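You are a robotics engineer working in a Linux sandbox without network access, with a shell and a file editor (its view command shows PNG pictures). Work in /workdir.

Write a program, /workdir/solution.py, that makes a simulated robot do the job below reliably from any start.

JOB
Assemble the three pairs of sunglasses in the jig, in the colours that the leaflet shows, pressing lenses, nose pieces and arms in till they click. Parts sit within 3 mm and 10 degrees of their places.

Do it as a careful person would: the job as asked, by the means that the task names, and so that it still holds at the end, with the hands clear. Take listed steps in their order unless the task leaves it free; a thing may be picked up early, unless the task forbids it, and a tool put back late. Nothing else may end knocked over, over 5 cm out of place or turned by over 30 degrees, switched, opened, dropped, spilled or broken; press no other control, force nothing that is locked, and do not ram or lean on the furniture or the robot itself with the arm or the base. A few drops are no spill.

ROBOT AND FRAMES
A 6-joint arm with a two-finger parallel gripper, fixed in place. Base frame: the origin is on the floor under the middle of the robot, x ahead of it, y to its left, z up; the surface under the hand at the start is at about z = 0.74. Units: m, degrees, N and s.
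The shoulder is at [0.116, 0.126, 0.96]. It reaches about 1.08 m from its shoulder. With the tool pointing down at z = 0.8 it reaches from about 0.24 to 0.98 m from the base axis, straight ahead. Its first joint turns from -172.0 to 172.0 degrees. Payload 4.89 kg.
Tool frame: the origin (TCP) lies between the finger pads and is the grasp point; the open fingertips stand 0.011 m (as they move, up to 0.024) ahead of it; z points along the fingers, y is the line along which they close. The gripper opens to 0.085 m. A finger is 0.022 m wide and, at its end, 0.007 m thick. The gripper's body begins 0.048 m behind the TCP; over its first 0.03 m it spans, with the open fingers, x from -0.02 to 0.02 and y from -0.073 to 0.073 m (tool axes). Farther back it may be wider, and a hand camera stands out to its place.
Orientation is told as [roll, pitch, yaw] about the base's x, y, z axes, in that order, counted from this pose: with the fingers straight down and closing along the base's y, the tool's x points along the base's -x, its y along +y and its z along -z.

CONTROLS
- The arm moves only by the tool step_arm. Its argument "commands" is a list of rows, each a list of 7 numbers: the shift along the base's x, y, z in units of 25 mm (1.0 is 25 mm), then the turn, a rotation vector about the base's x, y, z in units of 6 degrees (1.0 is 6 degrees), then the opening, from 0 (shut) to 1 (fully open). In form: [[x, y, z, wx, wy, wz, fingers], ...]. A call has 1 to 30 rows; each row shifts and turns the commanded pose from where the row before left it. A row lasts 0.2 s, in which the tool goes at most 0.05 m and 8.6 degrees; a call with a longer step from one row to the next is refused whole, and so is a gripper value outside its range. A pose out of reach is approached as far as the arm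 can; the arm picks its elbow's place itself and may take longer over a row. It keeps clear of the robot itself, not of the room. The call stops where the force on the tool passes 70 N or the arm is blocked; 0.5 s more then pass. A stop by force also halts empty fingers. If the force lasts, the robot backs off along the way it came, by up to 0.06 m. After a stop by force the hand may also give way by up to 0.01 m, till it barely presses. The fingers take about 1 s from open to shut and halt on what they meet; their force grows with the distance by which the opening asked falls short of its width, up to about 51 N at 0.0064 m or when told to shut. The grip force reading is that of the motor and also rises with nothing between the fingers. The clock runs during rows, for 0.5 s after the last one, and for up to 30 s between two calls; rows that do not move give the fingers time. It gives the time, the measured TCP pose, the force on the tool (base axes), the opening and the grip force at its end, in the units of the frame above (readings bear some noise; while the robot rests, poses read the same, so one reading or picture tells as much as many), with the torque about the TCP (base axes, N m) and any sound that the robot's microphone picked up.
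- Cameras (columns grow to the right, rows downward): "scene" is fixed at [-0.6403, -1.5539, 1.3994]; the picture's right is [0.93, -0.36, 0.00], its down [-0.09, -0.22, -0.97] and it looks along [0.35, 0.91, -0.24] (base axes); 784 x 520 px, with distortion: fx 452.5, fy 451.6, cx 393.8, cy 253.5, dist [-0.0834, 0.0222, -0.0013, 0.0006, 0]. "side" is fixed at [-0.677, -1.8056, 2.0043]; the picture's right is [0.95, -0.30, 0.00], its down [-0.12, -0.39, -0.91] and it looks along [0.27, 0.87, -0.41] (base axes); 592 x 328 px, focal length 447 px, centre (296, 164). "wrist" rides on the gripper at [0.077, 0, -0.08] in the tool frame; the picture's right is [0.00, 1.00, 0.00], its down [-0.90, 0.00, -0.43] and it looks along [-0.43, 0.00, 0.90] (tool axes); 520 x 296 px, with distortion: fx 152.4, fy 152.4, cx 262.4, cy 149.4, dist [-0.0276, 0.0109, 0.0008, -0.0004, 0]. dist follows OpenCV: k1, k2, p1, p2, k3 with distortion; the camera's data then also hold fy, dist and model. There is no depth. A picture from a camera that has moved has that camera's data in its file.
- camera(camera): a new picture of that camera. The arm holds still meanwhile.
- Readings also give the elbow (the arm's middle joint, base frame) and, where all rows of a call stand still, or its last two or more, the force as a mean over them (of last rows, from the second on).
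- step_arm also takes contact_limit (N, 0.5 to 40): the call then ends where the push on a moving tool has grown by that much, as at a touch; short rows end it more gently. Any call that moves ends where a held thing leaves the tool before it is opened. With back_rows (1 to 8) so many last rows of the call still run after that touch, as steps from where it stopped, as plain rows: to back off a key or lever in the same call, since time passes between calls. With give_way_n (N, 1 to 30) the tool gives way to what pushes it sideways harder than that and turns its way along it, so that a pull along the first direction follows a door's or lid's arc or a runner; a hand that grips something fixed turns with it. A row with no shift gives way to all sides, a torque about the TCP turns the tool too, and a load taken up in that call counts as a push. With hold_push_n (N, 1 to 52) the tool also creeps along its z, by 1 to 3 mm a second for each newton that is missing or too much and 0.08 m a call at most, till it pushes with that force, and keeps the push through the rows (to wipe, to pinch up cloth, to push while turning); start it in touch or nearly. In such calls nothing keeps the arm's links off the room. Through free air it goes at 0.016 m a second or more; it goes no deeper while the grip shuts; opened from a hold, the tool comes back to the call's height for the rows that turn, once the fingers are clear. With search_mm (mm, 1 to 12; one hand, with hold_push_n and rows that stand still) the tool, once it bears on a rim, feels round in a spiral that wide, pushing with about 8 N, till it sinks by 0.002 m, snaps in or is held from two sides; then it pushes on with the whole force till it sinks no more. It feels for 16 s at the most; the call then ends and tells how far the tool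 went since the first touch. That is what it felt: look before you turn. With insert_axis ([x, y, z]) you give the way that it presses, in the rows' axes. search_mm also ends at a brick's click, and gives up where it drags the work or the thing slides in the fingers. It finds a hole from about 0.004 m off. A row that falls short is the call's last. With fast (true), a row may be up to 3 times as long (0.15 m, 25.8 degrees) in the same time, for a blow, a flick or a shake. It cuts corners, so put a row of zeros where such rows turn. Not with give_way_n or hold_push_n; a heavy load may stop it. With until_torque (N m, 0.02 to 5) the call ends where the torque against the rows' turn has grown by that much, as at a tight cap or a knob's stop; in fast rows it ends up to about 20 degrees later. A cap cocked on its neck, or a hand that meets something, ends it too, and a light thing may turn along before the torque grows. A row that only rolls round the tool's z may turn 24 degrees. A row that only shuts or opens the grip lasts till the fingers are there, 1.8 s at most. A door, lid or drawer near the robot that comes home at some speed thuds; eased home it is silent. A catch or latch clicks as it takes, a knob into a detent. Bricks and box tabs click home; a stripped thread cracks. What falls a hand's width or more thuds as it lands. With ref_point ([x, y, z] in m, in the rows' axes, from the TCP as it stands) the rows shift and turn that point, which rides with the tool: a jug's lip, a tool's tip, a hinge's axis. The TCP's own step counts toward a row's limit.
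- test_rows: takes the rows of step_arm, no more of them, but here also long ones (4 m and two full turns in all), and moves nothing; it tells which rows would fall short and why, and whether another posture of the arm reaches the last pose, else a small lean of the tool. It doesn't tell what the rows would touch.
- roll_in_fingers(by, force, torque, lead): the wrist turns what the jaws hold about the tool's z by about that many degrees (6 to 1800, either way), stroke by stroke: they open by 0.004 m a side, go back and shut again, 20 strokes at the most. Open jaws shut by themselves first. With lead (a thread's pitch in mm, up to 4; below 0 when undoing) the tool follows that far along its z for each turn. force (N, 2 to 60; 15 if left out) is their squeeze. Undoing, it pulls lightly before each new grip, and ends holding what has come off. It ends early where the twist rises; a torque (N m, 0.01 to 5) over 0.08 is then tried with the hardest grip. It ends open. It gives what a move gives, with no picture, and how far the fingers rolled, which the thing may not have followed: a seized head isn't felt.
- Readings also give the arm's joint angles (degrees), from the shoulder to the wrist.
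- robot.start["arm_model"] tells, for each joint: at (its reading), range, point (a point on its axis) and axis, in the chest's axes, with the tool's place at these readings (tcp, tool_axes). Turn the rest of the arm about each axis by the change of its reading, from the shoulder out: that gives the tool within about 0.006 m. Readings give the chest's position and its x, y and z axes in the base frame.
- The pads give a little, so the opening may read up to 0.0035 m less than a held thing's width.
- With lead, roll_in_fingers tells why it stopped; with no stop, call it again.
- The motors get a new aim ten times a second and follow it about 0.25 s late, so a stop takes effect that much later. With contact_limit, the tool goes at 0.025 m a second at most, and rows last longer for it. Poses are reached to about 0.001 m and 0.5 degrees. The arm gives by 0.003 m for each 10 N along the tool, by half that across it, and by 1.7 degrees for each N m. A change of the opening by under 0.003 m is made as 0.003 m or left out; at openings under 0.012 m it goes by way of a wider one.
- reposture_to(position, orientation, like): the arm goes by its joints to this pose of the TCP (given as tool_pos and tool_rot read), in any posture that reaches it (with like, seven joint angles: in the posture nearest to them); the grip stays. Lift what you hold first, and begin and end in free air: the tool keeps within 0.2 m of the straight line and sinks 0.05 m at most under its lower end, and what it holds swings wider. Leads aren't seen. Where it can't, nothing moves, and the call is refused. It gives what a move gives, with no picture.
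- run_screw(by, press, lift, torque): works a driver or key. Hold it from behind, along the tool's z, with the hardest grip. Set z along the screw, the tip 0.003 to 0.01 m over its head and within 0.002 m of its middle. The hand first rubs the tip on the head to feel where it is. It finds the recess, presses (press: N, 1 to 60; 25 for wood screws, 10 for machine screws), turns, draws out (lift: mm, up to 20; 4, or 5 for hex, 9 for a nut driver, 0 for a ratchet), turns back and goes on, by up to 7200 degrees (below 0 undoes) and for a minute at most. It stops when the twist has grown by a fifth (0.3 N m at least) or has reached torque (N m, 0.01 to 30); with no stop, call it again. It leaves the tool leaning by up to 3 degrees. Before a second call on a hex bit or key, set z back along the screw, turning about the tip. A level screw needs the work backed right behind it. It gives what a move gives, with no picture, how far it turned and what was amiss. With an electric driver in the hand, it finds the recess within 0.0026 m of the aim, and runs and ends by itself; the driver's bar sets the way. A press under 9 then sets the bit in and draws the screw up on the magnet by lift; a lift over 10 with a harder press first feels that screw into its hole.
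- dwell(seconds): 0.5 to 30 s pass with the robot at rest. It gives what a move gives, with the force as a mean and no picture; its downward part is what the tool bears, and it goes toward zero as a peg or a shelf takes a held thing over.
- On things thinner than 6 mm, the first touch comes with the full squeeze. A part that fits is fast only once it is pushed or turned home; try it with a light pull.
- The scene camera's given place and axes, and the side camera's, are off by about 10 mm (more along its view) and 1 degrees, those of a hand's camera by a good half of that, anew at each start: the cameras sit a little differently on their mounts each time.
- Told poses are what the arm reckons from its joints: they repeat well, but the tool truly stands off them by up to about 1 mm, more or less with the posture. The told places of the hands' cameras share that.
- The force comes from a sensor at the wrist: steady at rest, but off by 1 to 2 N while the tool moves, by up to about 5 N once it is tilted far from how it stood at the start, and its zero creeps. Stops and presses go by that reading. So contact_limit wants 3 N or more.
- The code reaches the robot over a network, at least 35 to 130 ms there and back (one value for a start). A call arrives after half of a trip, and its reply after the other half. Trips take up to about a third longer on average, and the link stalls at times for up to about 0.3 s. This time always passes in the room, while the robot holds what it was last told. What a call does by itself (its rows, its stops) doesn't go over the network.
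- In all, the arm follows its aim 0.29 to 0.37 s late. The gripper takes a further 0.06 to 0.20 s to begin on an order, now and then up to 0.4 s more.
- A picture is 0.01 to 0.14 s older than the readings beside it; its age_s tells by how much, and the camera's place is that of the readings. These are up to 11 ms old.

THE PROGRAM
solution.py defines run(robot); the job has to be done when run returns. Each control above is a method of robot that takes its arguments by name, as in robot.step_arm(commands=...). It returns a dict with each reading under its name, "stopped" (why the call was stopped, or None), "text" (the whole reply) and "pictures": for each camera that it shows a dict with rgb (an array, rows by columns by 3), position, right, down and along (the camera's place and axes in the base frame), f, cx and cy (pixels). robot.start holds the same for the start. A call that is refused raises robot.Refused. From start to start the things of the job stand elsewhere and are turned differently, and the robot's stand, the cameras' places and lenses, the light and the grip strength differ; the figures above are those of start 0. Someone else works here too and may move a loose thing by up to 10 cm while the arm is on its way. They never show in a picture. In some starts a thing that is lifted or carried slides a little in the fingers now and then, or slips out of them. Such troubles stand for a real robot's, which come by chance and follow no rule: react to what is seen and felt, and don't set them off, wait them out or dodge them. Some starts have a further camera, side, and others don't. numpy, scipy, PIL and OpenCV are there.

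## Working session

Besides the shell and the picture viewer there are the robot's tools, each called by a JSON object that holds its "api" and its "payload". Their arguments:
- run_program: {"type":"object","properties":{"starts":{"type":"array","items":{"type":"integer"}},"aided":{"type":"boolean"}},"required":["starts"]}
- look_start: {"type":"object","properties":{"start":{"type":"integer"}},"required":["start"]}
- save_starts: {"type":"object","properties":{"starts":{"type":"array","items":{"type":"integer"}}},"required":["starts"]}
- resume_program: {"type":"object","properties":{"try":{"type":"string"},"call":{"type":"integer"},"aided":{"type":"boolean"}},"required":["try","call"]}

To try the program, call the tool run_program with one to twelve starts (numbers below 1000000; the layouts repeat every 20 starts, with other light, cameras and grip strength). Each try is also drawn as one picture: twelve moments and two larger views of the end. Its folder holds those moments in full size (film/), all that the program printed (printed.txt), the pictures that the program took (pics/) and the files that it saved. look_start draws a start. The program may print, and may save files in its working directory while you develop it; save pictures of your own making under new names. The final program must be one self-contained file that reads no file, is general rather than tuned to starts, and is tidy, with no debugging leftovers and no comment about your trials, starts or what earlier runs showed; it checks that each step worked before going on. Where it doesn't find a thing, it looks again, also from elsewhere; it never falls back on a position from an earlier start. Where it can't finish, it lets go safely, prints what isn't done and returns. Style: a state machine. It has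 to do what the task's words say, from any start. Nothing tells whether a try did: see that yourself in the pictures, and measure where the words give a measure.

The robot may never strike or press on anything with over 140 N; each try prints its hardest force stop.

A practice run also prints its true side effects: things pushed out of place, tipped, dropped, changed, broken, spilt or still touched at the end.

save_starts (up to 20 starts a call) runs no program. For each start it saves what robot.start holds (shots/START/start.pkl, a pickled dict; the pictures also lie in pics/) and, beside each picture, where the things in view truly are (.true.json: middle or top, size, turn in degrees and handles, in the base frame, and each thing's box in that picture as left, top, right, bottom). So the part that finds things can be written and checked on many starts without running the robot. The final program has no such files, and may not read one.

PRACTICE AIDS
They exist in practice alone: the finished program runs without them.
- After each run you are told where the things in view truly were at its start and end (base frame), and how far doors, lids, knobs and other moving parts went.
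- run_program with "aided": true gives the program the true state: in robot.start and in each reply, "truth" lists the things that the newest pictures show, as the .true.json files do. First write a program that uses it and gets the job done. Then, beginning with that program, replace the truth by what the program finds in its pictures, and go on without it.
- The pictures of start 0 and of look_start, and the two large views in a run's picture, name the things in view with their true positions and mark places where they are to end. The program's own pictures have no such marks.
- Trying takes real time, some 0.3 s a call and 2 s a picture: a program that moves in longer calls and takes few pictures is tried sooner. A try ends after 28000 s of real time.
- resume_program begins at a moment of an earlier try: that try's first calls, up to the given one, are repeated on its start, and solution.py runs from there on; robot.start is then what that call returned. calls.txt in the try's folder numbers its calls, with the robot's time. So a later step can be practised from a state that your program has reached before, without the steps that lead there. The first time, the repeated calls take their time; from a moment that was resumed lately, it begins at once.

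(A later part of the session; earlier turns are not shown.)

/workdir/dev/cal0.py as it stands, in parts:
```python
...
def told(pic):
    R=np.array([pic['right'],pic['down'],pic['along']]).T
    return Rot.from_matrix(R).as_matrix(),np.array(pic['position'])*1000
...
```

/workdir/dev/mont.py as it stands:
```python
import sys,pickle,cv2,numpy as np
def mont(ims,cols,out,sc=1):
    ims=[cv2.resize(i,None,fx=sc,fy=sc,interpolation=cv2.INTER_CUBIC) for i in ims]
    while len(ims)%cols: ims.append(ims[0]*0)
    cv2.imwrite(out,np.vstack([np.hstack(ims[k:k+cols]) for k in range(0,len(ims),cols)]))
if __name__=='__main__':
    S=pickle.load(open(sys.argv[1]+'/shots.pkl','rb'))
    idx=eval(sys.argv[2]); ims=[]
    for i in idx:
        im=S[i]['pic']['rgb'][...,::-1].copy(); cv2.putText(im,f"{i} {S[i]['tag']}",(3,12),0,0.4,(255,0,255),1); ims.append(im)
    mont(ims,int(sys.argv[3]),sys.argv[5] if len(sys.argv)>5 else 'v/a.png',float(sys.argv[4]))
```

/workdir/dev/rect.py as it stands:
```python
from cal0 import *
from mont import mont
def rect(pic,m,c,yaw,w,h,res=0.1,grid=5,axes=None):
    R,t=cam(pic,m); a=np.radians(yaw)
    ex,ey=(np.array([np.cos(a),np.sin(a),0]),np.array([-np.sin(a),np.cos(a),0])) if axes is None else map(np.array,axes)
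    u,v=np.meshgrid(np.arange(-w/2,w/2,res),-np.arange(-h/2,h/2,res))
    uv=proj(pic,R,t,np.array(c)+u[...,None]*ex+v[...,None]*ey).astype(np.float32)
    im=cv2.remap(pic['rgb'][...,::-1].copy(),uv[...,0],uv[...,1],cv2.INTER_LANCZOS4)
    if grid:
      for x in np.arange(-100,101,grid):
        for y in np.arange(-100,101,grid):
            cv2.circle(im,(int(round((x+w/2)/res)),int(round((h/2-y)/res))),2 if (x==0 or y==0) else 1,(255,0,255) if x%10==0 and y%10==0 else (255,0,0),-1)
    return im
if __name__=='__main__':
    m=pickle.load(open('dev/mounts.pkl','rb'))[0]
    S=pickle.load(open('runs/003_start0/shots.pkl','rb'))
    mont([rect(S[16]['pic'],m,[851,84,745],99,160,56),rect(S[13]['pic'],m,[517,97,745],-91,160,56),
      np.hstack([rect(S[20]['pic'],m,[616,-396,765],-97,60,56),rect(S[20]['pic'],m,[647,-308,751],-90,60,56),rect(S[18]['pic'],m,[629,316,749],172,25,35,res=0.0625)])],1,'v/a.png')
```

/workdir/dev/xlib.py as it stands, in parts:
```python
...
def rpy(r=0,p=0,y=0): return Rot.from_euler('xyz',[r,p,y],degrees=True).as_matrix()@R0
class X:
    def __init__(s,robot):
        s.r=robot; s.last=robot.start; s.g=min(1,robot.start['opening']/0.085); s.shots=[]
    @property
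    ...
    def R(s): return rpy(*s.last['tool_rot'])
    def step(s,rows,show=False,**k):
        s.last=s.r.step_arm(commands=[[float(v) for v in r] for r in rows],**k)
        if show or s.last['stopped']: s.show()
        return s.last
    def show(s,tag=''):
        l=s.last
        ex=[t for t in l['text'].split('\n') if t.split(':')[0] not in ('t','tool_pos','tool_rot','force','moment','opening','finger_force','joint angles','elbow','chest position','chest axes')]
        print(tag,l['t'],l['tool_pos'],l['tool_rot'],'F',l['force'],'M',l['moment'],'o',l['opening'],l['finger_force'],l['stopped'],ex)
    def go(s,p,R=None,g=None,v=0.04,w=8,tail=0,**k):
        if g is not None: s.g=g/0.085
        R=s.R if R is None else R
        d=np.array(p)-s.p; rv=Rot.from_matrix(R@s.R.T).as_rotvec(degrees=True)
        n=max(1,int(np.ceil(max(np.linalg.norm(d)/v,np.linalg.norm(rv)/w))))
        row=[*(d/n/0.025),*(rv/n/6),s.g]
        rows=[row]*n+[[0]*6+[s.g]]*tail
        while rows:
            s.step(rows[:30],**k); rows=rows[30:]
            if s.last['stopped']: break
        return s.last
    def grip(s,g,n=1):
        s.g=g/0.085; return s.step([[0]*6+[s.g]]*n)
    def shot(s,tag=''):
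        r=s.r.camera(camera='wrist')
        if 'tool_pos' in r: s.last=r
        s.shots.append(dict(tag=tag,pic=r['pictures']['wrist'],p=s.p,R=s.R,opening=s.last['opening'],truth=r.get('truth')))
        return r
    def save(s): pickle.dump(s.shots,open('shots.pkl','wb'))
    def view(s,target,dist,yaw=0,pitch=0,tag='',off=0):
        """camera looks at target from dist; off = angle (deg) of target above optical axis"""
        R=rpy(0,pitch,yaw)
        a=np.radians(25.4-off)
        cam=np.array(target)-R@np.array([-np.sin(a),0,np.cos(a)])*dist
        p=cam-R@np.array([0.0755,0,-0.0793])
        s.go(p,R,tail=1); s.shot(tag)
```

View /workdir/v/a.png

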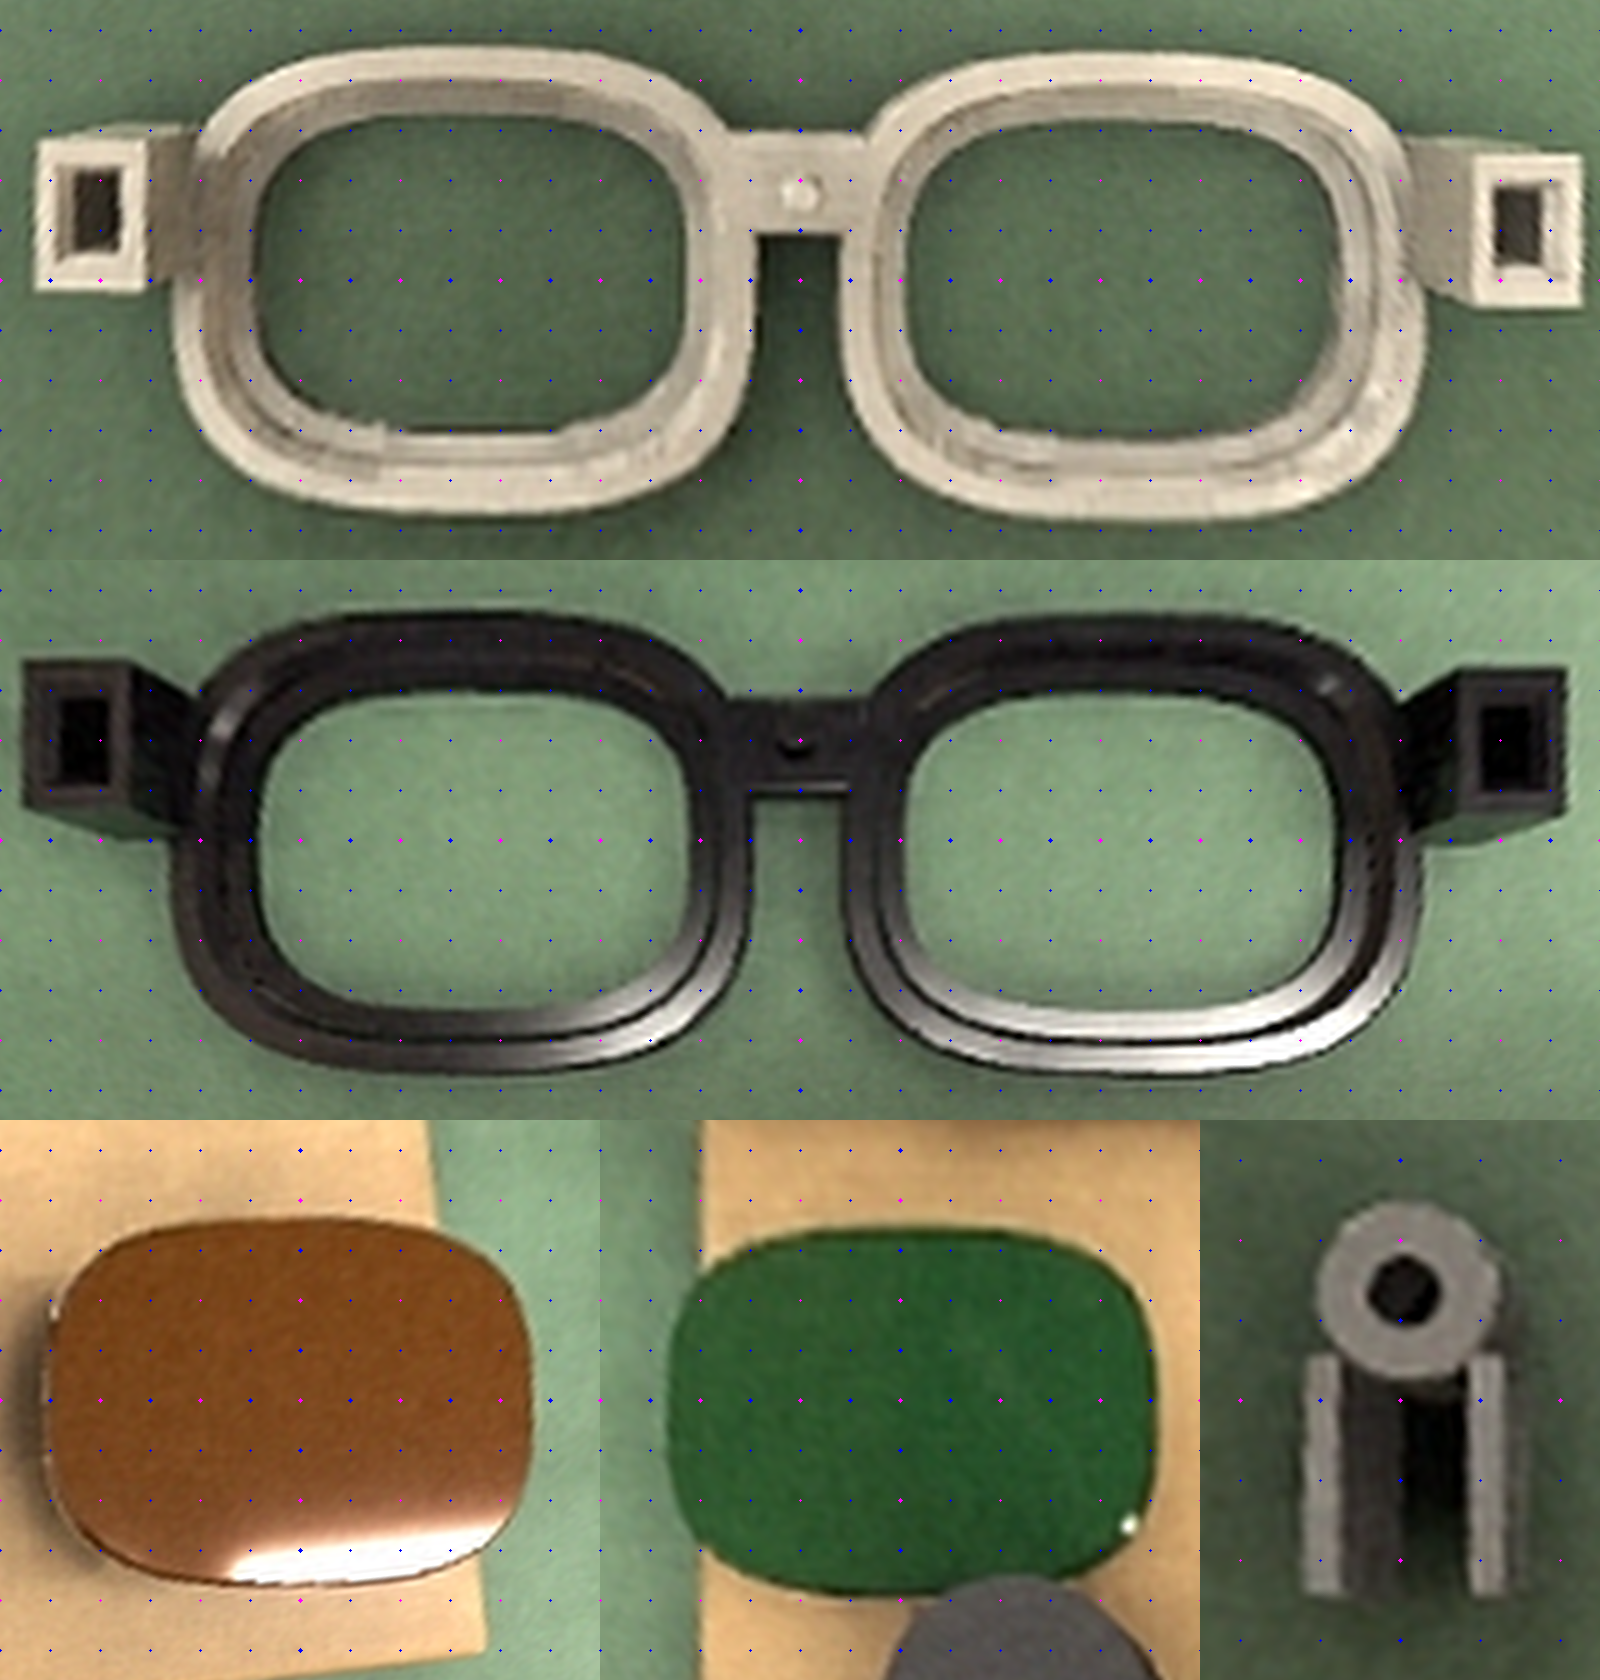

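```bash
cd /workdir && python3 - <<'E'
s=open('dev/xlib.py').read()
s=s.replace("s.shots=[]","s.shots=[]; s.cp=s.p; s.cR=s.R; s.f=open('log.txt','w')")
s=s.replace("""        if show or s.last['stopped']: s.show()""","""        for r in rows:
            s.cp=s.cp+np.array(r[:3])*0.025; s.cR=Rot.from_rotvec(np.array(r[3:6])*6.,degrees=True).as_matrix()@s.cR
        if s.last['stopped'] or 'hold_push_n' in k or 'give_way_n' in k:
            d=s.cp-cp0
            if s.last['stopped'] and "row's line" in s.last['stopped']: s.cp=cp0+d*((s.p-cp0)@d)/(d@d)
            else: s.cp=s.p; s.cR=s.R
        if show: s.show()""")
s=s.replace("        s.last=s.r.step_arm","        cp0=s.cp\n        s.last=s.r.step_arm")
s=s.replace("R=s.R if R is None","R=s.cR if R is None").replace("d=np.array(p)-s.p; rv=Rot.from_matrix(R@s.R.T)","d=np.array(p)-s.cp; rv=Rot.from_matrix(R@s.cR.T)")
s=s.replace("'chest axes')]","'chest axes','mean force',\"joints allow a turn about the tool's z of\")]").replace("l['stopped'],ex)","ex,file=s.f,flush=True)")
open('dev/xlib.py','w').write(s)
E
cat dev/xlib.py - > solution.py <<'E'
def run(robot):
    x=X(robot)
    x.go([0.7,-0.12,0.80],g=0.03,tail=1)
    log=[]
    def rec(p,R=None):
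        x.go(p,R); log.append([*x.cp,*x.p,*x.last['tool_rot'],*x.last['joint angles']])
    for ax in range(3):
        for k in list(range(0,25))+list(range(25,-1,-1)):
            p=np.array([0.7,-0.12,0.80]); p[ax]+=k*0.00015; rec(p)
    rng=np.random.default_rng(0)
    for k in range(20):
        rec(np.array([0.7,-0.12,0.80])+rng.uniform(-0.005,0.005,3)); rec([0.7,-0.12,0.80])
    np.save('lat.npy',log)
    def touch(tag,X,Y,z,g=0.0,yaw=0):
        x.go([*x.cp[:2],max(x.cp[2],z+0.06)]); x.go([X,Y,x.cp[2]],rpy(0,0,yaw),g=g); x.go([X,Y,z+0.032])
        x.go([X,Y,z+0.018],v=0.001,contact_limit=3); x.show(tag); x.go([X,Y,z+0.06])
    touch('jig',0.70,-0.086,0.75); touch('pin',0.6975,-0.12,0.755); touch('loc',0.732,-0.086,0.754); touch('locend',0.713,-0.045,0.754);touch('table',0.52,-0.12,0.74)
    touch('rim',0.517-0.028,0.097+0.034,0.745); touch('peg',0.527,0.097,0.752); touch('block',0.526,0.097+0.067,0.753)
    touch('ledge',0.517,0.097+0.034,0.745,g=0.034)
    touch('post',0.607,-0.323,0.762); touch('board',0.66,-0.37,0.748)
    x.go([0.66,-0.37,0.95])
    for yaw,pitch,t in [(0,0,[0.6,-0.45,0.85]),(0,0,[0.66,-0.56,0.85]),(-90,0,[0.68,-0.51,0.85]),(-178,0,[0.78,-0.51,0.85]),(-90,0,[0.78,-0.51,0.85]),(0,0,[0.60,-0.51,0.85]),(90,0,[0.68,-0.51,0.85])]:
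        x.go([t[0],t[1],0.91],rpy(0,0,yaw),g=0.085,tail=1); x.shot('arm')
    x.go([0.55,-0.51,0.92],rpy())
    x.go([0.57,-0.511,0.84],rpy(0,-45,0),tail=1); x.shot('arm')
    x.go([0.59,-0.511,0.85],rpy(0,-45,0),tail=1); x.shot('arm')
    x.go([0.60,-0.511,0.865],rpy(0,-30,0),tail=1); x.shot('arm')
    x.go([0.60,-0.511,0.865],rpy(0,0,0),tail=1); x.shot('arm')
    x.go([0.60,-0.511,0.95])
    x.go([0.68,-0.40,0.95],rpy(0,0,-90)); x.go([0.68,-0.46,0.85],rpy(0,-40,-90),tail=1); x.shot('arm')
    x.go([0.68,-0.40,0.95],rpy(0,0,-90))
    x.go([0.68,-0.30,0.90],rpy())
    for yaw,pitch,d,off in [(0,0,0.11,25),(0,0,0.125,0),(-90,0,0.11,25),(-90,-25,0.11,0),(0,-25,0.11,0)]:
        x.view([0.708,-0.315,0.765],d,yaw,pitch,'lens',off)
    x.go([0.68,-0.30,0.85],rpy()); x.go([0.85,0.084,0.85])
    for yaw,pitch,d,off in [(0,0,0.12,25),(9,-35,0.075,30),(9,-35,0.1,0),(54,-30,0.1,10),(99,-30,0.11,10),(99,0,0.13,0),(9,0,0.13,0),(-81,-30,0.1,10),(-120,-30,0.1,10),(-171,-30,0.1,10)]:
        x.view([0.851,0.084,0.745],d,yaw,pitch,'frame',off)
    x.go([0.8,0.2,0.85],rpy(0,0,-90));x.go([0.629,0.316,0.85],rpy())
    for yaw,pitch,d,off in [(-8,0,0.105,25),(-8,-35,0.065,30),(-8,-35,0.09,0),(37,-30,0.075,25),(82,-30,0.075,25),(127,-30,0.075,25),(0,-20,0.075,35),(-53,-30,0.075,25),(-98,-30,0.075,25),(-143,-30,0.075,25)]:
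        x.view([0.629,0.316,0.745],d,yaw,pitch,'nose',off)
    x.save()
E
```

```text
(no output)
```

{"api": "run_program", "payload": {"starts": [0], "aided": true}}

```text
start 0: the program ran to its end; ended at 365 s after 333 calls; force stops 0; side effects: none; picture: runs/005_start0/film.png
truly, at the start (base frame, m): black frame middle [0.517, 0.097, 0.747], turned -91.0 degrees; red frame middle [0.656, 0.114, 0.747], turned 25.0 degrees; white frame middle [0.851, 0.084, 0.747], turned 99.0 degrees; green lens middle [0.647, -0.308, 0.749], turned -90.0 degrees; green lens middle [0.702, -0.392, 0.763], turned -93.0 degrees; brown lens middle [0.616, -0.396, 0.763], turned -97.0 degrees; brown lens middle [0.785, -0.322, 0.763], turned -90.0 degrees; blue lens middle [0.708, -0.315, 0.763], turned -98.0 degrees; blue lens middle [0.789, -0.388, 0.763], turned -88.0 degrees; nose piece middle [0.629, 0.316, 0.745], turned 172.0 degrees; nose piece middle [0.61, 0.367, 0.745], turned -48.0 degrees; nose piece middle [0.862, -0.021, 0.745], turned 60.0 degrees; black arm middle [0.76, -0.511, 0.814], turned 0.0 degrees; black arm middle [0.64, -0.511, 0.814], turned 0.0 degrees; red arm middle [0.6, -0.511, 0.814], turned 0.0 degrees; red arm middle [0.72, -0.511, 0.814], turned 0.0 degrees
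truly, at the end (base frame, m): black frame middle [0.517, 0.098, 0.747], turned -91.0 degrees; red frame middle [0.656, 0.114, 0.747], turned 25.0 degrees; white frame middle [0.851, 0.084, 0.747], turned 99.0 degrees; green lens middle [0.647, -0.308, 0.749], turned -90.0 degrees; green lens middle [0.702, -0.392, 0.763], turned -93.0 degrees; brown lens middle [0.616, -0.396, 0.763], turned -97.0 degrees; brown lens middle [0.785, -0.322, 0.763], turned -90.0 degrees; blue lens middle [0.708, -0.315, 0.763], turned -98.0 degrees; blue lens middle [0.789, -0.388, 0.763], turned -88.0 degrees; nose piece middle [0.629, 0.316, 0.745], turned 172.0 degrees; nose piece middle [0.61, 0.367, 0.745], turned -48.0 degrees; black arm middle [0.76, -0.511, 0.814], turned 0.0 degrees; black arm middle [0.64, -0.511, 0.814], turned 0.0 degrees; red arm middle [0.6, -0.511, 0.814], turned 0.0 degrees; red arm middle [0.72, -0.511, 0.814], turned 0.0 degrees; white arm middle [0.68, -0.511, 0.814], turned 0.0 degrees
```

```bash
cd /workdir; cut -c1-110 runs/005_start0/log.txt; python3 -c "
import numpy as np
np.set_printoptions(precision=2,suppress=True,linewidth=160)
L=np.load('runs/005_start0/lat.npy'); o=np.array([0.7,-0.12,0.8])
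prev=None
for i,l in enumerate(L):
    if i>=153 and (i-153)%2==0: continue
    if i>=153 or prev is None or abs(l[3:6]-prev).max()>0.00015: print(i,(l[:3]-o)*1000,(l[3:6]-o)*1000,l[6:9],l[[9,10,12,13,14,15]]); prev=l[3:6]
"
```

```text
jig 183.3 [0.6998, -0.0863, 0.7739] [0.0, 0.1, 0.0] F [0.0, -0.1, 0.7] M [0.02, -0.04, 0.01] o 0.0 36.3 ["stop
pin 189.8 [0.6967, -0.1205, 0.7788] [0.0, 0.1, 0.0] F [-0.2, 0.0, 0.7] M [-0.01, -0.06, 0.0] o 0.0 36.3 ["stop
loc 196.7 [0.7316, -0.0868, 0.7777] [0.0, 0.1, 0.0] F [-0.5, 0.2, 0.9] M [0.0, -0.1, 0.02] o 0.0 36.3 ["stoppe
locend 203.6 [0.7124, -0.045, 0.7778] [0.0, 0.1, 0.0] F [0.1, -0.3, 0.7] M [0.04, -0.01, 0.0] o 0.0 35.6 ["sto
table 211.3 [0.5194, -0.1206, 0.7639] [0.0, 0.1, 0.0] F [0.1, -0.1, -0.1] M [0.03, -0.01, 0.02] o 0.0 36.8 ["s
rim 219.1 [0.4888, 0.1313, 0.7686] [0.0, 0.1, 0.0] F [0.0, 0.2, 0.7] M [-0.01, -0.04, 0.03] o 0.0 36.2 ["stopp
peg 226.3 [0.5264, 0.0971, 0.7744] [0.0, 0.1, 0.0] F [-0.2, -0.4, 0.1] M [0.08, -0.02, 0.01] o 0.0 36.5 ["stop
block 233.0 [0.5255, 0.1638, 0.7767] [0.0, 0.1, 0.0] F [-0.5, -0.1, 0.7] M [0.0, -0.06, 0.01] o 0.0 37.7 ["sto
ledge 239.9 [0.5166, 0.1309, 0.7701] [0.1, 0.1, 0.0] F [-0.2, 0.0, 0.0] M [0.0, -0.04, -0.02] o 0.034 0.0 ["st
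post 248.8 [0.6063, -0.3229, 0.7859] [0.0, 0.1, 0.0] F [0.2, -0.6, 0.5] M [0.05, -0.02, 0.01] o 0.0 41.4 ["sto
board 255.9 [0.6597, -0.3696, 0.7718] [0.0, 0.1, 0.0] F [0.0, 0.2, 0.3] M [-0.01, -0.02, 0.01] o 0.0 41.3 ["st
0 [0. 0. 0.] [-0.5 -0.4 -0.1] [0.  0.1 0. ] [-22.5  35.6  96.7 132.2  90.  -22.5]
6 [0.9 0.  0. ] [ 0.3 -0.8 -0.3] [0.  0.1 0. ] [-22.5  35.7  96.5 132.1  90.  -22.5]
11 [1.65 0.   0.  ] [ 0.8  0.  -0.4] [0.  0.1 0. ] [-22.4  35.7  96.5 132.1  90.  -22.4]
16 [2.4 0.  0. ] [ 1.8 -0.2 -0.4] [0.  0.1 0. ] [-22.4  35.8  96.3 132.   90.  -22.4]
25 [3.75 0.   0.  ] [ 2.8 -0.7 -0.5] [0.  0.1 0. ] [-22.4  35.9  96.1 131.9  90.  -22.4]
28 [3.3 0.  0. ] [ 1.9 -0.5 -0.4] [0.  0.1 0. ] [-22.5  35.8  96.3 132.   90.  -22.4]
38 [1.8 0.  0. ] [ 0.8  0.2 -0.5] [0.  0.1 0. ] [-22.5  35.7  96.5 132.1  90.  -22.4]
47 [0.45 0.   0.  ] [-0.3 -0.4 -0.6] [0.  0.1 0. ] [-22.5  35.6  96.7 132.2  90.  -22.5]
58 [0.   1.05 0.  ] [ 0.2  0.6 -0.5] [0.  0.1 0. ] [-22.4  35.6  96.6 132.1  90.  -22.4]
61 [0.  1.5 0. ] [-0.9  1.  -0.3] [0.  0.1 0. ] [-22.4  35.5  96.8 132.2  90.  -22.4]
66 [0.   2.25 0.  ] [-0.6  1.7 -0.7] [0.  0.1 0. ] [-22.4  35.6  96.8 132.2  90.  -22.4]
67 [0.  2.4 0. ] [-0.6  1.5 -0.6] [0.  0.1 0. ] [-22.4  35.5  96.8 132.2  90.  -22.4]
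73 [0.  3.3 0. ] [-0.2  2.5 -0.6] [0.  0.1 0. ] [-22.3  35.6  96.7 132.2  90.  -22.3]
83 [0.  2.7 0. ] [-0.5  1.6 -0.3] [0.  0.1 0. ] [-22.4  35.5  96.8 132.2  90.  -22.4]
92 [0.   1.35 0.  ] [-0.9  0.6 -0.2] [0.  0.1 0. ] [-22.5  35.5  96.8 132.2  90.  -22.5]
98 [0.   0.45 0.  ] [ 0.1  0.3 -0.4] [0.  0.1 0. ] [-22.5  35.6  96.6 132.1  90.  -22.5]
100 [0.   0.15 0.  ] [-0.4 -0.5 -0.3] [0.  0.1 0. ] [-22.5  35.6  96.7 132.2  90.  -22.5]
106 [0.  0.  0.6] [-0.5 -0.5  0.7] [0.  0.1 0. ] [-22.5  35.5  96.6 132.   90.  -22.5]
115 [0.   0.   1.95] [-0.5 -0.8  1.6] [0.  0.1 0. ] [-22.5  35.4  96.6 131.9  90.  -22.5]
124 [0.  0.  3.3] [-0.3 -0.7  2.7] [0.  0.1 0. ] [-22.5  35.3  96.6 131.8  90.  -22.5]
133 [0.   0.   2.85] [-0.3 -0.6  1.7] [0.  0.1 0. ] [-22.5  35.4  96.6 131.9  90.  -22.5]
142 [0.  0.  1.5] [-0.3 -0.7  0.7] [0.  0.1 0. ] [-22.5  35.5  96.6 132.   90.  -22.5]
150 [0.  0.  0.3] [-0.3 -0.5 -0.3] [0.  0.1 0. ] [-22.5  35.6  96.7 132.2  90.  -22.5]
154 [0. 0. 0.] [-0.5 -0.8 -0.2] [0.  0.1 0. ] [-22.5  35.6  96.7 132.2  90.  -22.5]
156 [0. 0. 0.] [-0.7 -0.6 -0.4] [0.  0.2 0. ] [-22.5  35.6  96.7 132.1  90.  -22.5]
158 [0. 0. 0.] [-0.5 -0.2  0.2] [0.  0.1 0. ] [-22.5  35.5  96.7 132.1  90.  -22.5]
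160 [0. 0. 0.] [-0.6 -0.4  0. ] [0.  0.1 0. ] [-22.6  35.5  96.8 132.2  90.  -22.5]
162 [0. 0. 0.] [-0.7 -0.3 -0.1] [0.  0.1 0. ] [-22.5  35.5  96.7 132.2  90.  -22.5]
164 [0. 0. 0.] [-0.9 -0.1 -0.2] [0.  0.2 0. ] [-22.5  35.6  96.7 132.1  90.  -22.5]
166 [0. 0. 0.] [-0.8 -0.4  0. ] [0.  0.1 0. ] [-22.5  35.5  96.7 132.2  90.  -22.5]
168 [0. 0. 0.] [-0.8 -0.3  0.2] [0.  0.2 0. ] [-22.5  35.5  96.7 132.1  90.  -22.5]
170 [0. 0. 0.] [-0.5 -0.5 -0.2] [0.  0.1 0. ] [-22.5  35.6  96.7 132.2  90.  -22.5]
172 [0. 0. 0.] [-0.5 -0.2 -0.3] [0.  0.1 0. ] [-22.5  35.6  96.7 132.2  90.  -22.5]
174 [0. 0. 0.] [-0.7 -0.3 -0.3] [0.  0.1 0. ] [-22.5  35.6  96.7 132.2  90.  -22.5]
176 [0. 0. 0.] [-0.6 -0.3 -0.3] [0.  0.1 0. ] [-22.5  35.6  96.7 132.2  90.  -22.5]
178 [0. 0. 0.] [-0.6 -0.3 -0.5] [0.  0.1 0. ] [-22.5  35.6  96.7 132.2  90.  -22.5]
180 [0. 0. 0.] [-0.8 -0.3 -0.3] [0.  0.1 0. ] [-22.5  35.6  96.7 132.2  90.  -22.5]
182 [0. 0. 0.] [-0.8 -0.3 -0.5] [0.  0.1 0. ] [-22.5  35.6  96.8 132.2  90.  -22.5]
184 [0. 0. 0.] [-0.6 -0.4 -0.2] [0.  0.1 0. ] [-22.5  35.6  96.7 132.2  90.  -22.5]
186 [0. 0. 0.] [-0.6 -0.5  0. ] [0.  0.2 0. ] [-22.5  35.5  96.7 132.1  90.  -22.5]
188 [0. 0. 0.] [-0.6 -0.5 -0.1] [0.  0.1 0. ] [-22.6  35.6  96.7 132.1  90.  -22.5]
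190 [0. 0. 0.] [-0.4 -0.2 -0.8] [0.  0.1 0. ] [-22.5  35.6  96.7 132.2  90.  -22.5]
192 [0. 0. 0.] [-0.6 -0.5 -0.5] [0.  0.1 0. ] [-22.6  35.6  96.8 132.2  90.  -22.6]
```

```bash
cd /workdir && cat > dev/t.py <<'E'
from rect import *
m=pickle.load(open('dev/mounts.pkl','rb'))[0].copy()
m[:3]+=np.array([0,0.43,-0.9])*1.5
for r in ['004_start0','004_start7','004_start18','005_start0']:
    S=pickle.load(open(f'runs/{r}/shots.pkl','rb'))
    D=np.array([[*(s['R'].T@(s['pic']['position']-s['p'])*1000),*Rot.from_matrix((S[0]['R'].T@told(S[0]['pic'])[0]).T@s['R'].T@told(s['pic'])[0]).as_rotvec(degrees=True)] for s in S])
    print(D.mean(0),D.std(0))
print(Rot.from_matrix([s['R'].T@told(s['pic'])[0] for s in S]).mean().as_matrix())
ims=[rect(S[i]['pic'],m,[598,-511,830],0,50,120,res=0.125,axes=([0,1,0],[0,0,1])) for i in (7,8,9,10)]
ims+=[rect(S[11]['pic'],m,[680,-500,830],0,50,120,res=0.125,axes=([1,0,0],[0,0,1]))]
mont(ims,5,'v/a.png',0.9)
ims=[S[i]['pic']['rgb'][a:a+100,b:b+130,::-1] for i,a,b in [(18,30,90),(18,30,200),(21,30,200),(24,30,200),(28,30,200),(29,100,200),(31,40,200),(33,10,200)]]
mont(ims,4,'v/b.png',3.5)
E
python3 dev/t.py
```

```text
[ 75.371   0.67  -79.413   0.111  -0.072  -0.011] [0.195 0.146 0.147 0.086 0.078 0.051]
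[ 75.474   0.793 -79.261   0.057  -0.01   -0.064] [0.111 0.106 0.161 0.037 0.031 0.03 ]
[ 75.313   0.97  -79.339   0.05    0.008   0.019] [0.159 0.217 0.132 0.057 0.05  0.03 ]
[ 75.458   0.746 -79.342   0.07   -0.046  -0.026] [0.16  0.175 0.174 0.106 0.076 0.069]
[[-0.    -0.903 -0.431]
 [ 1.    -0.001  0.001]
 [-0.001 -0.431  0.903]]
```

View /workdir/v/a.png

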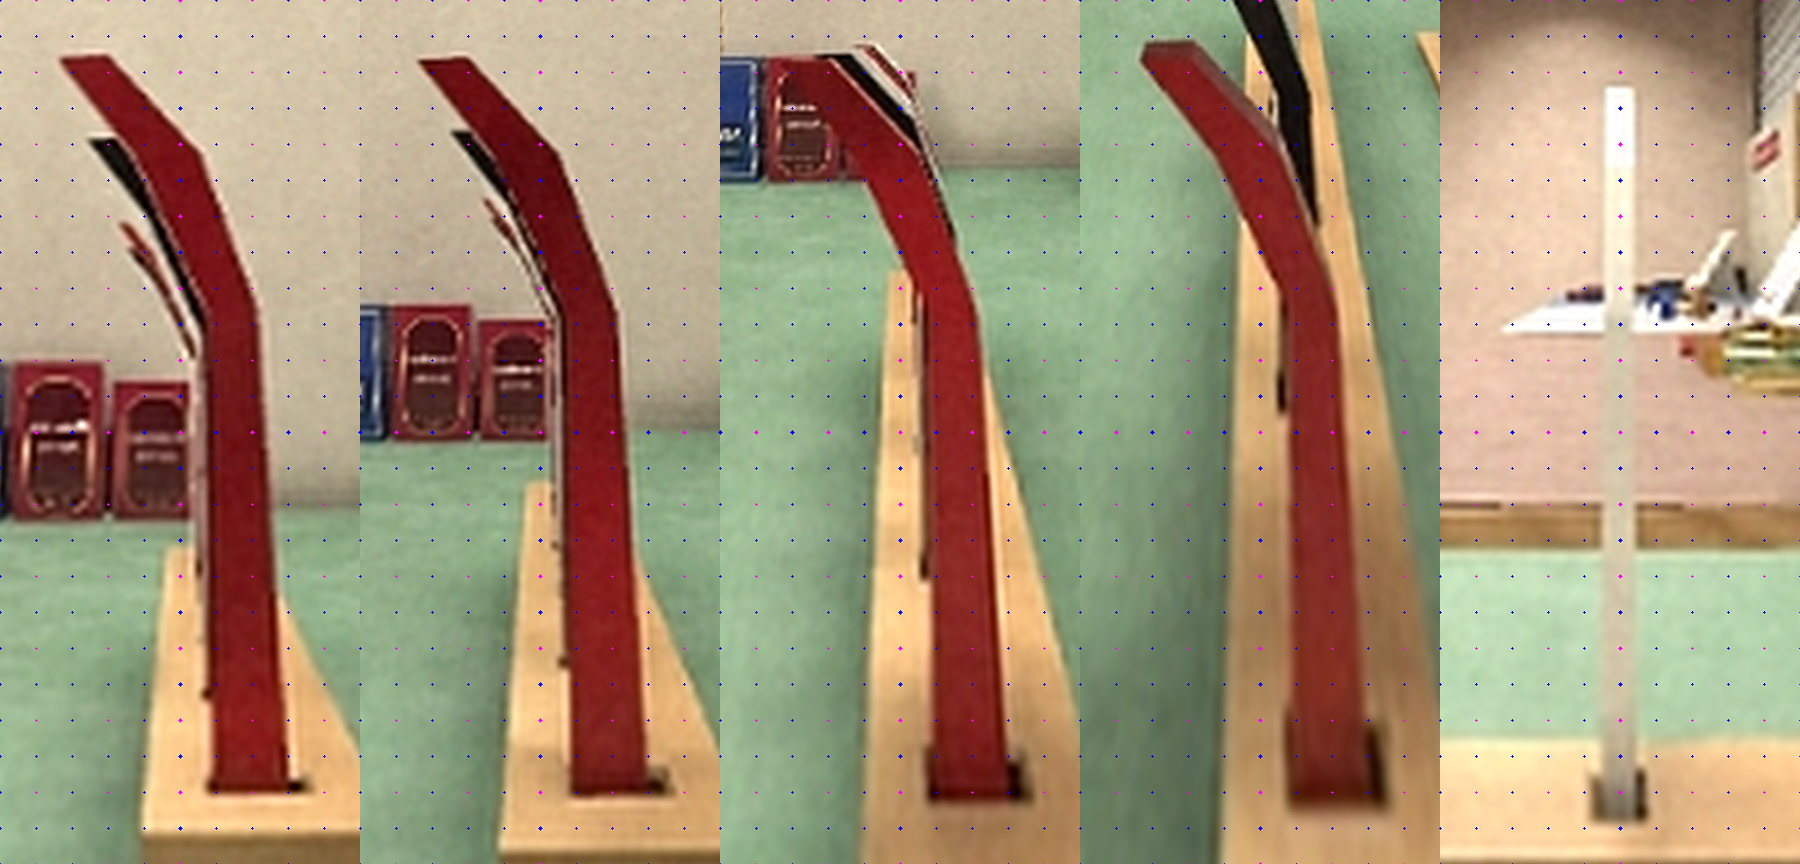

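View /workdir/v/b.png

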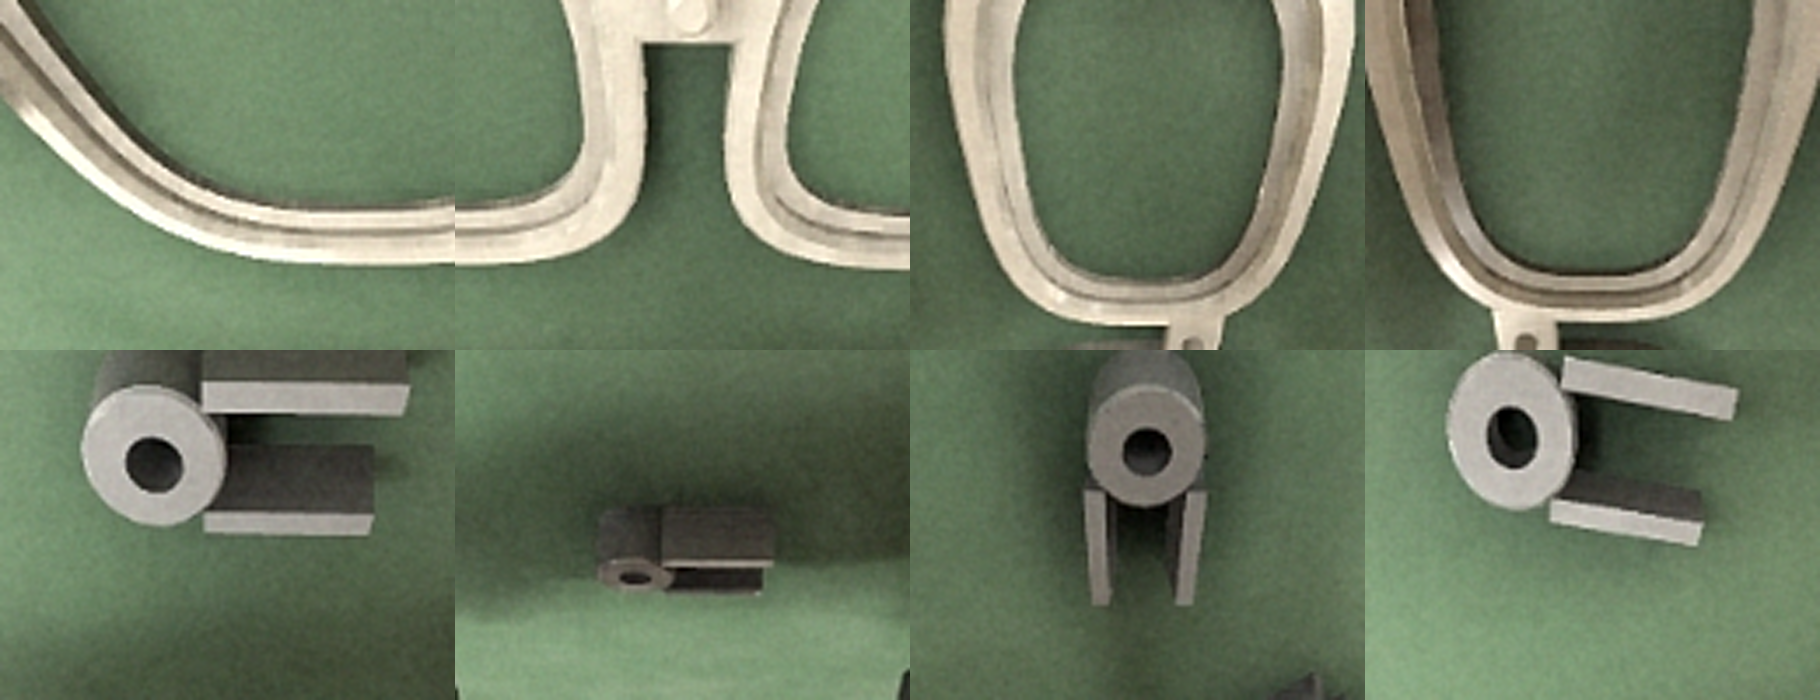

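```bash
cd /workdir && cat dev/xlib.py - > solution.py <<'E'
def run(robot):
    x=X(robot)
    def to(X,Y,Z,yaw=None,g=None,pitch=0,**k):
        return x.go(np.array([X,Y,Z])/1000,None if yaw is None else rpy(0,pitch,yaw),None if g is None else g/1000,**k)
    def up(d,**k): x.go(x.cp+[0,0,d/1000],**k)
    def push(tag,fmax,n=25):
        for i in range(n):
            x.step([[0,0,-0.06,0,0,0,x.g]]); x.show(tag)
            if x.last['force'][2]>fmax or 'click' in x.last['text']: break
        print(x.last['text'],file=x.f) if 'click' in x.last['text'] and tag=='lens press' else 0
    # frame
    to(517,97,800,-1,40); to(517,97,764.9); x.grip(0.0); x.show('frame grip'); up(40); x.show('lifted'); x.shot('fr held')
    to(790,-120,805,0); x.shot('fr above'); to(790,-120,784); x.shot('fr above'); to(790,-120,770,v=0.001,contact_limit=4); x.show('frame down'); x.shot('fr down')
    x.grip(0.03); up(20); x.shot('fr placed')
    to(860,-120,790); x.shot('fr placed')
    # lens
    up(30); to(702,-392,820,-93,50); to(702,-392,786); x.grip(0.034); x.show('lens grip'); up(30); x.show('lifted'); x.shot('le held')
    to(790,-154,816,-90); to(790,-154,782); x.shot('le above'); to(790,-154,770,v=0.001,contact_limit=4); x.show('lens down'); x.shot('le down')
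    push('lens held',15); up(5)
    x.grip(0.046); up(20); x.shot('le placed'); x.grip(0.012)
    to(790,-154,783); to(790,-154,770,v=0.001,contact_limit=4); x.show('lens touch'); push('lens press',50); to(790,-154,783); to(790,-154,770,v=0.001,contact_limit=4); x.show('lens touch'); to(790,-154,800); x.shot('le pressed')
    # nose
    a=np.radians(172); c=np.array([629,316])+3*np.array([-np.sin(a),np.cos(a)])
    to(*c,810,-98,25); to(*c,767); x.grip(0.0); x.show('nose grip'); up(40); x.show('lifted'); x.shot('no held')
    to(796,-120,810,0); to(796,-120,791); x.shot('no above'); to(796,-120,775,v=0.001,contact_limit=4); x.show('nose down'); x.shot('no down'); push('nose press',50); x.shot('no pressed')
    to(796,-120,x.p[2]*1000); x.grip(0.022); up(25); x.shot('no placed')
    # arm
    up(120); to(640,-503,930,90,25,pitch=-2); to(640,-503,842); x.shot('arm'); x.grip(0.0); x.show('arm grip'); x.shot('arm'); up(50); x.show('lifted'); x.shot('arm held')
    up(95); to(798,-187,987,0); to(760,-160,865); x.shot('arm held'); to(798,-187,875); to(798,-187,864); x.shot('arm above'); to(798,-187,845,v=0.001,contact_limit=4); x.show('arm down'); x.shot('arm down'); push('arm press',50); x.shot('arm pressed')
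    to(798,-187,x.p[2]*1000); x.grip(0.022); up(90); x.shot('arm placed')
    to(760,-503,930,90,25,pitch=-2); to(760,-503,842); x.grip(0.0); up(20); x.grip(0.02); up(-20);  x.grip(0.0); up(50); x.shot('arm held'); up(-48,v=0.005,contact_limit=5); x.show('back'); x.grip(0.02); up(90)
    x.save()
E
```

```text
(no output)
```

{"api": "run_program", "payload": {"starts": [0], "aided": true}}

```text
start 0: the program ran to its end; ended at 163 s after 153 calls; force stops 0; side effects: none; picture: runs/006_start0/film.png
truly, at the start (base frame, m): black frame middle [0.517, 0.097, 0.747], turned -91.0 degrees; red frame middle [0.656, 0.114, 0.747], turned 25.0 degrees; white frame middle [0.851, 0.084, 0.747], turned 99.0 degrees; green lens middle [0.647, -0.308, 0.749], turned -90.0 degrees; green lens middle [0.702, -0.392, 0.763], turned -93.0 degrees; brown lens middle [0.616, -0.396, 0.763], turned -97.0 degrees; brown lens middle [0.785, -0.322, 0.763], turned -90.0 degrees; blue lens middle [0.708, -0.315, 0.763], turned -98.0 degrees; blue lens middle [0.789, -0.388, 0.763], turned -88.0 degrees; nose piece middle [0.629, 0.316, 0.745], turned 172.0 degrees; nose piece middle [0.61, 0.367, 0.745], turned -48.0 degrees; nose piece middle [0.862, -0.021, 0.745], turned 60.0 degrees; black arm middle [0.76, -0.511, 0.814], turned 0.0 degrees; black arm middle [0.64, -0.511, 0.814], turned 0.0 degrees; red arm middle [0.6, -0.511, 0.814], turned 0.0 degrees; red arm middle [0.72, -0.511, 0.814], turned 0.0 degrees
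truly, at the end (base frame, m): black frame middle [0.789, -0.12, 0.757], turned -90.0 degrees; red frame middle [0.656, 0.114, 0.747], turned 25.0 degrees; white frame middle [0.851, 0.084, 0.747], turned 99.0 degrees; green lens middle [0.647, -0.308, 0.749], turned -90.0 degrees; green lens middle [0.704, -0.392, 0.763], turned -93.0 degrees; brown lens middle [0.616, -0.396, 0.763], turned -97.0 degrees; brown lens middle [0.785, -0.322, 0.763], turned -90.0 degrees; blue lens middle [0.708, -0.315, 0.763], turned -98.0 degrees; blue lens middle [0.789, -0.388, 0.763], turned -88.0 degrees; nose piece middle [0.792, -0.12, 0.76], turned -90.0 degrees; black arm middle [0.76, -0.512, 0.813], turned 0.0 degrees; black arm middle [0.789, -0.187, 0.823], turned -90.0 degrees; red arm middle [0.602, -0.512, 0.813], turned 0.0 degrees; red arm middle [0.722, -0.512, 0.813], turned 0.0 degrees; white arm middle [0.678, -0.512, 0.813], turned 0.0 degrees; white arm middle [0.798, -0.512, 0.813], turned 0.0 degrees
```

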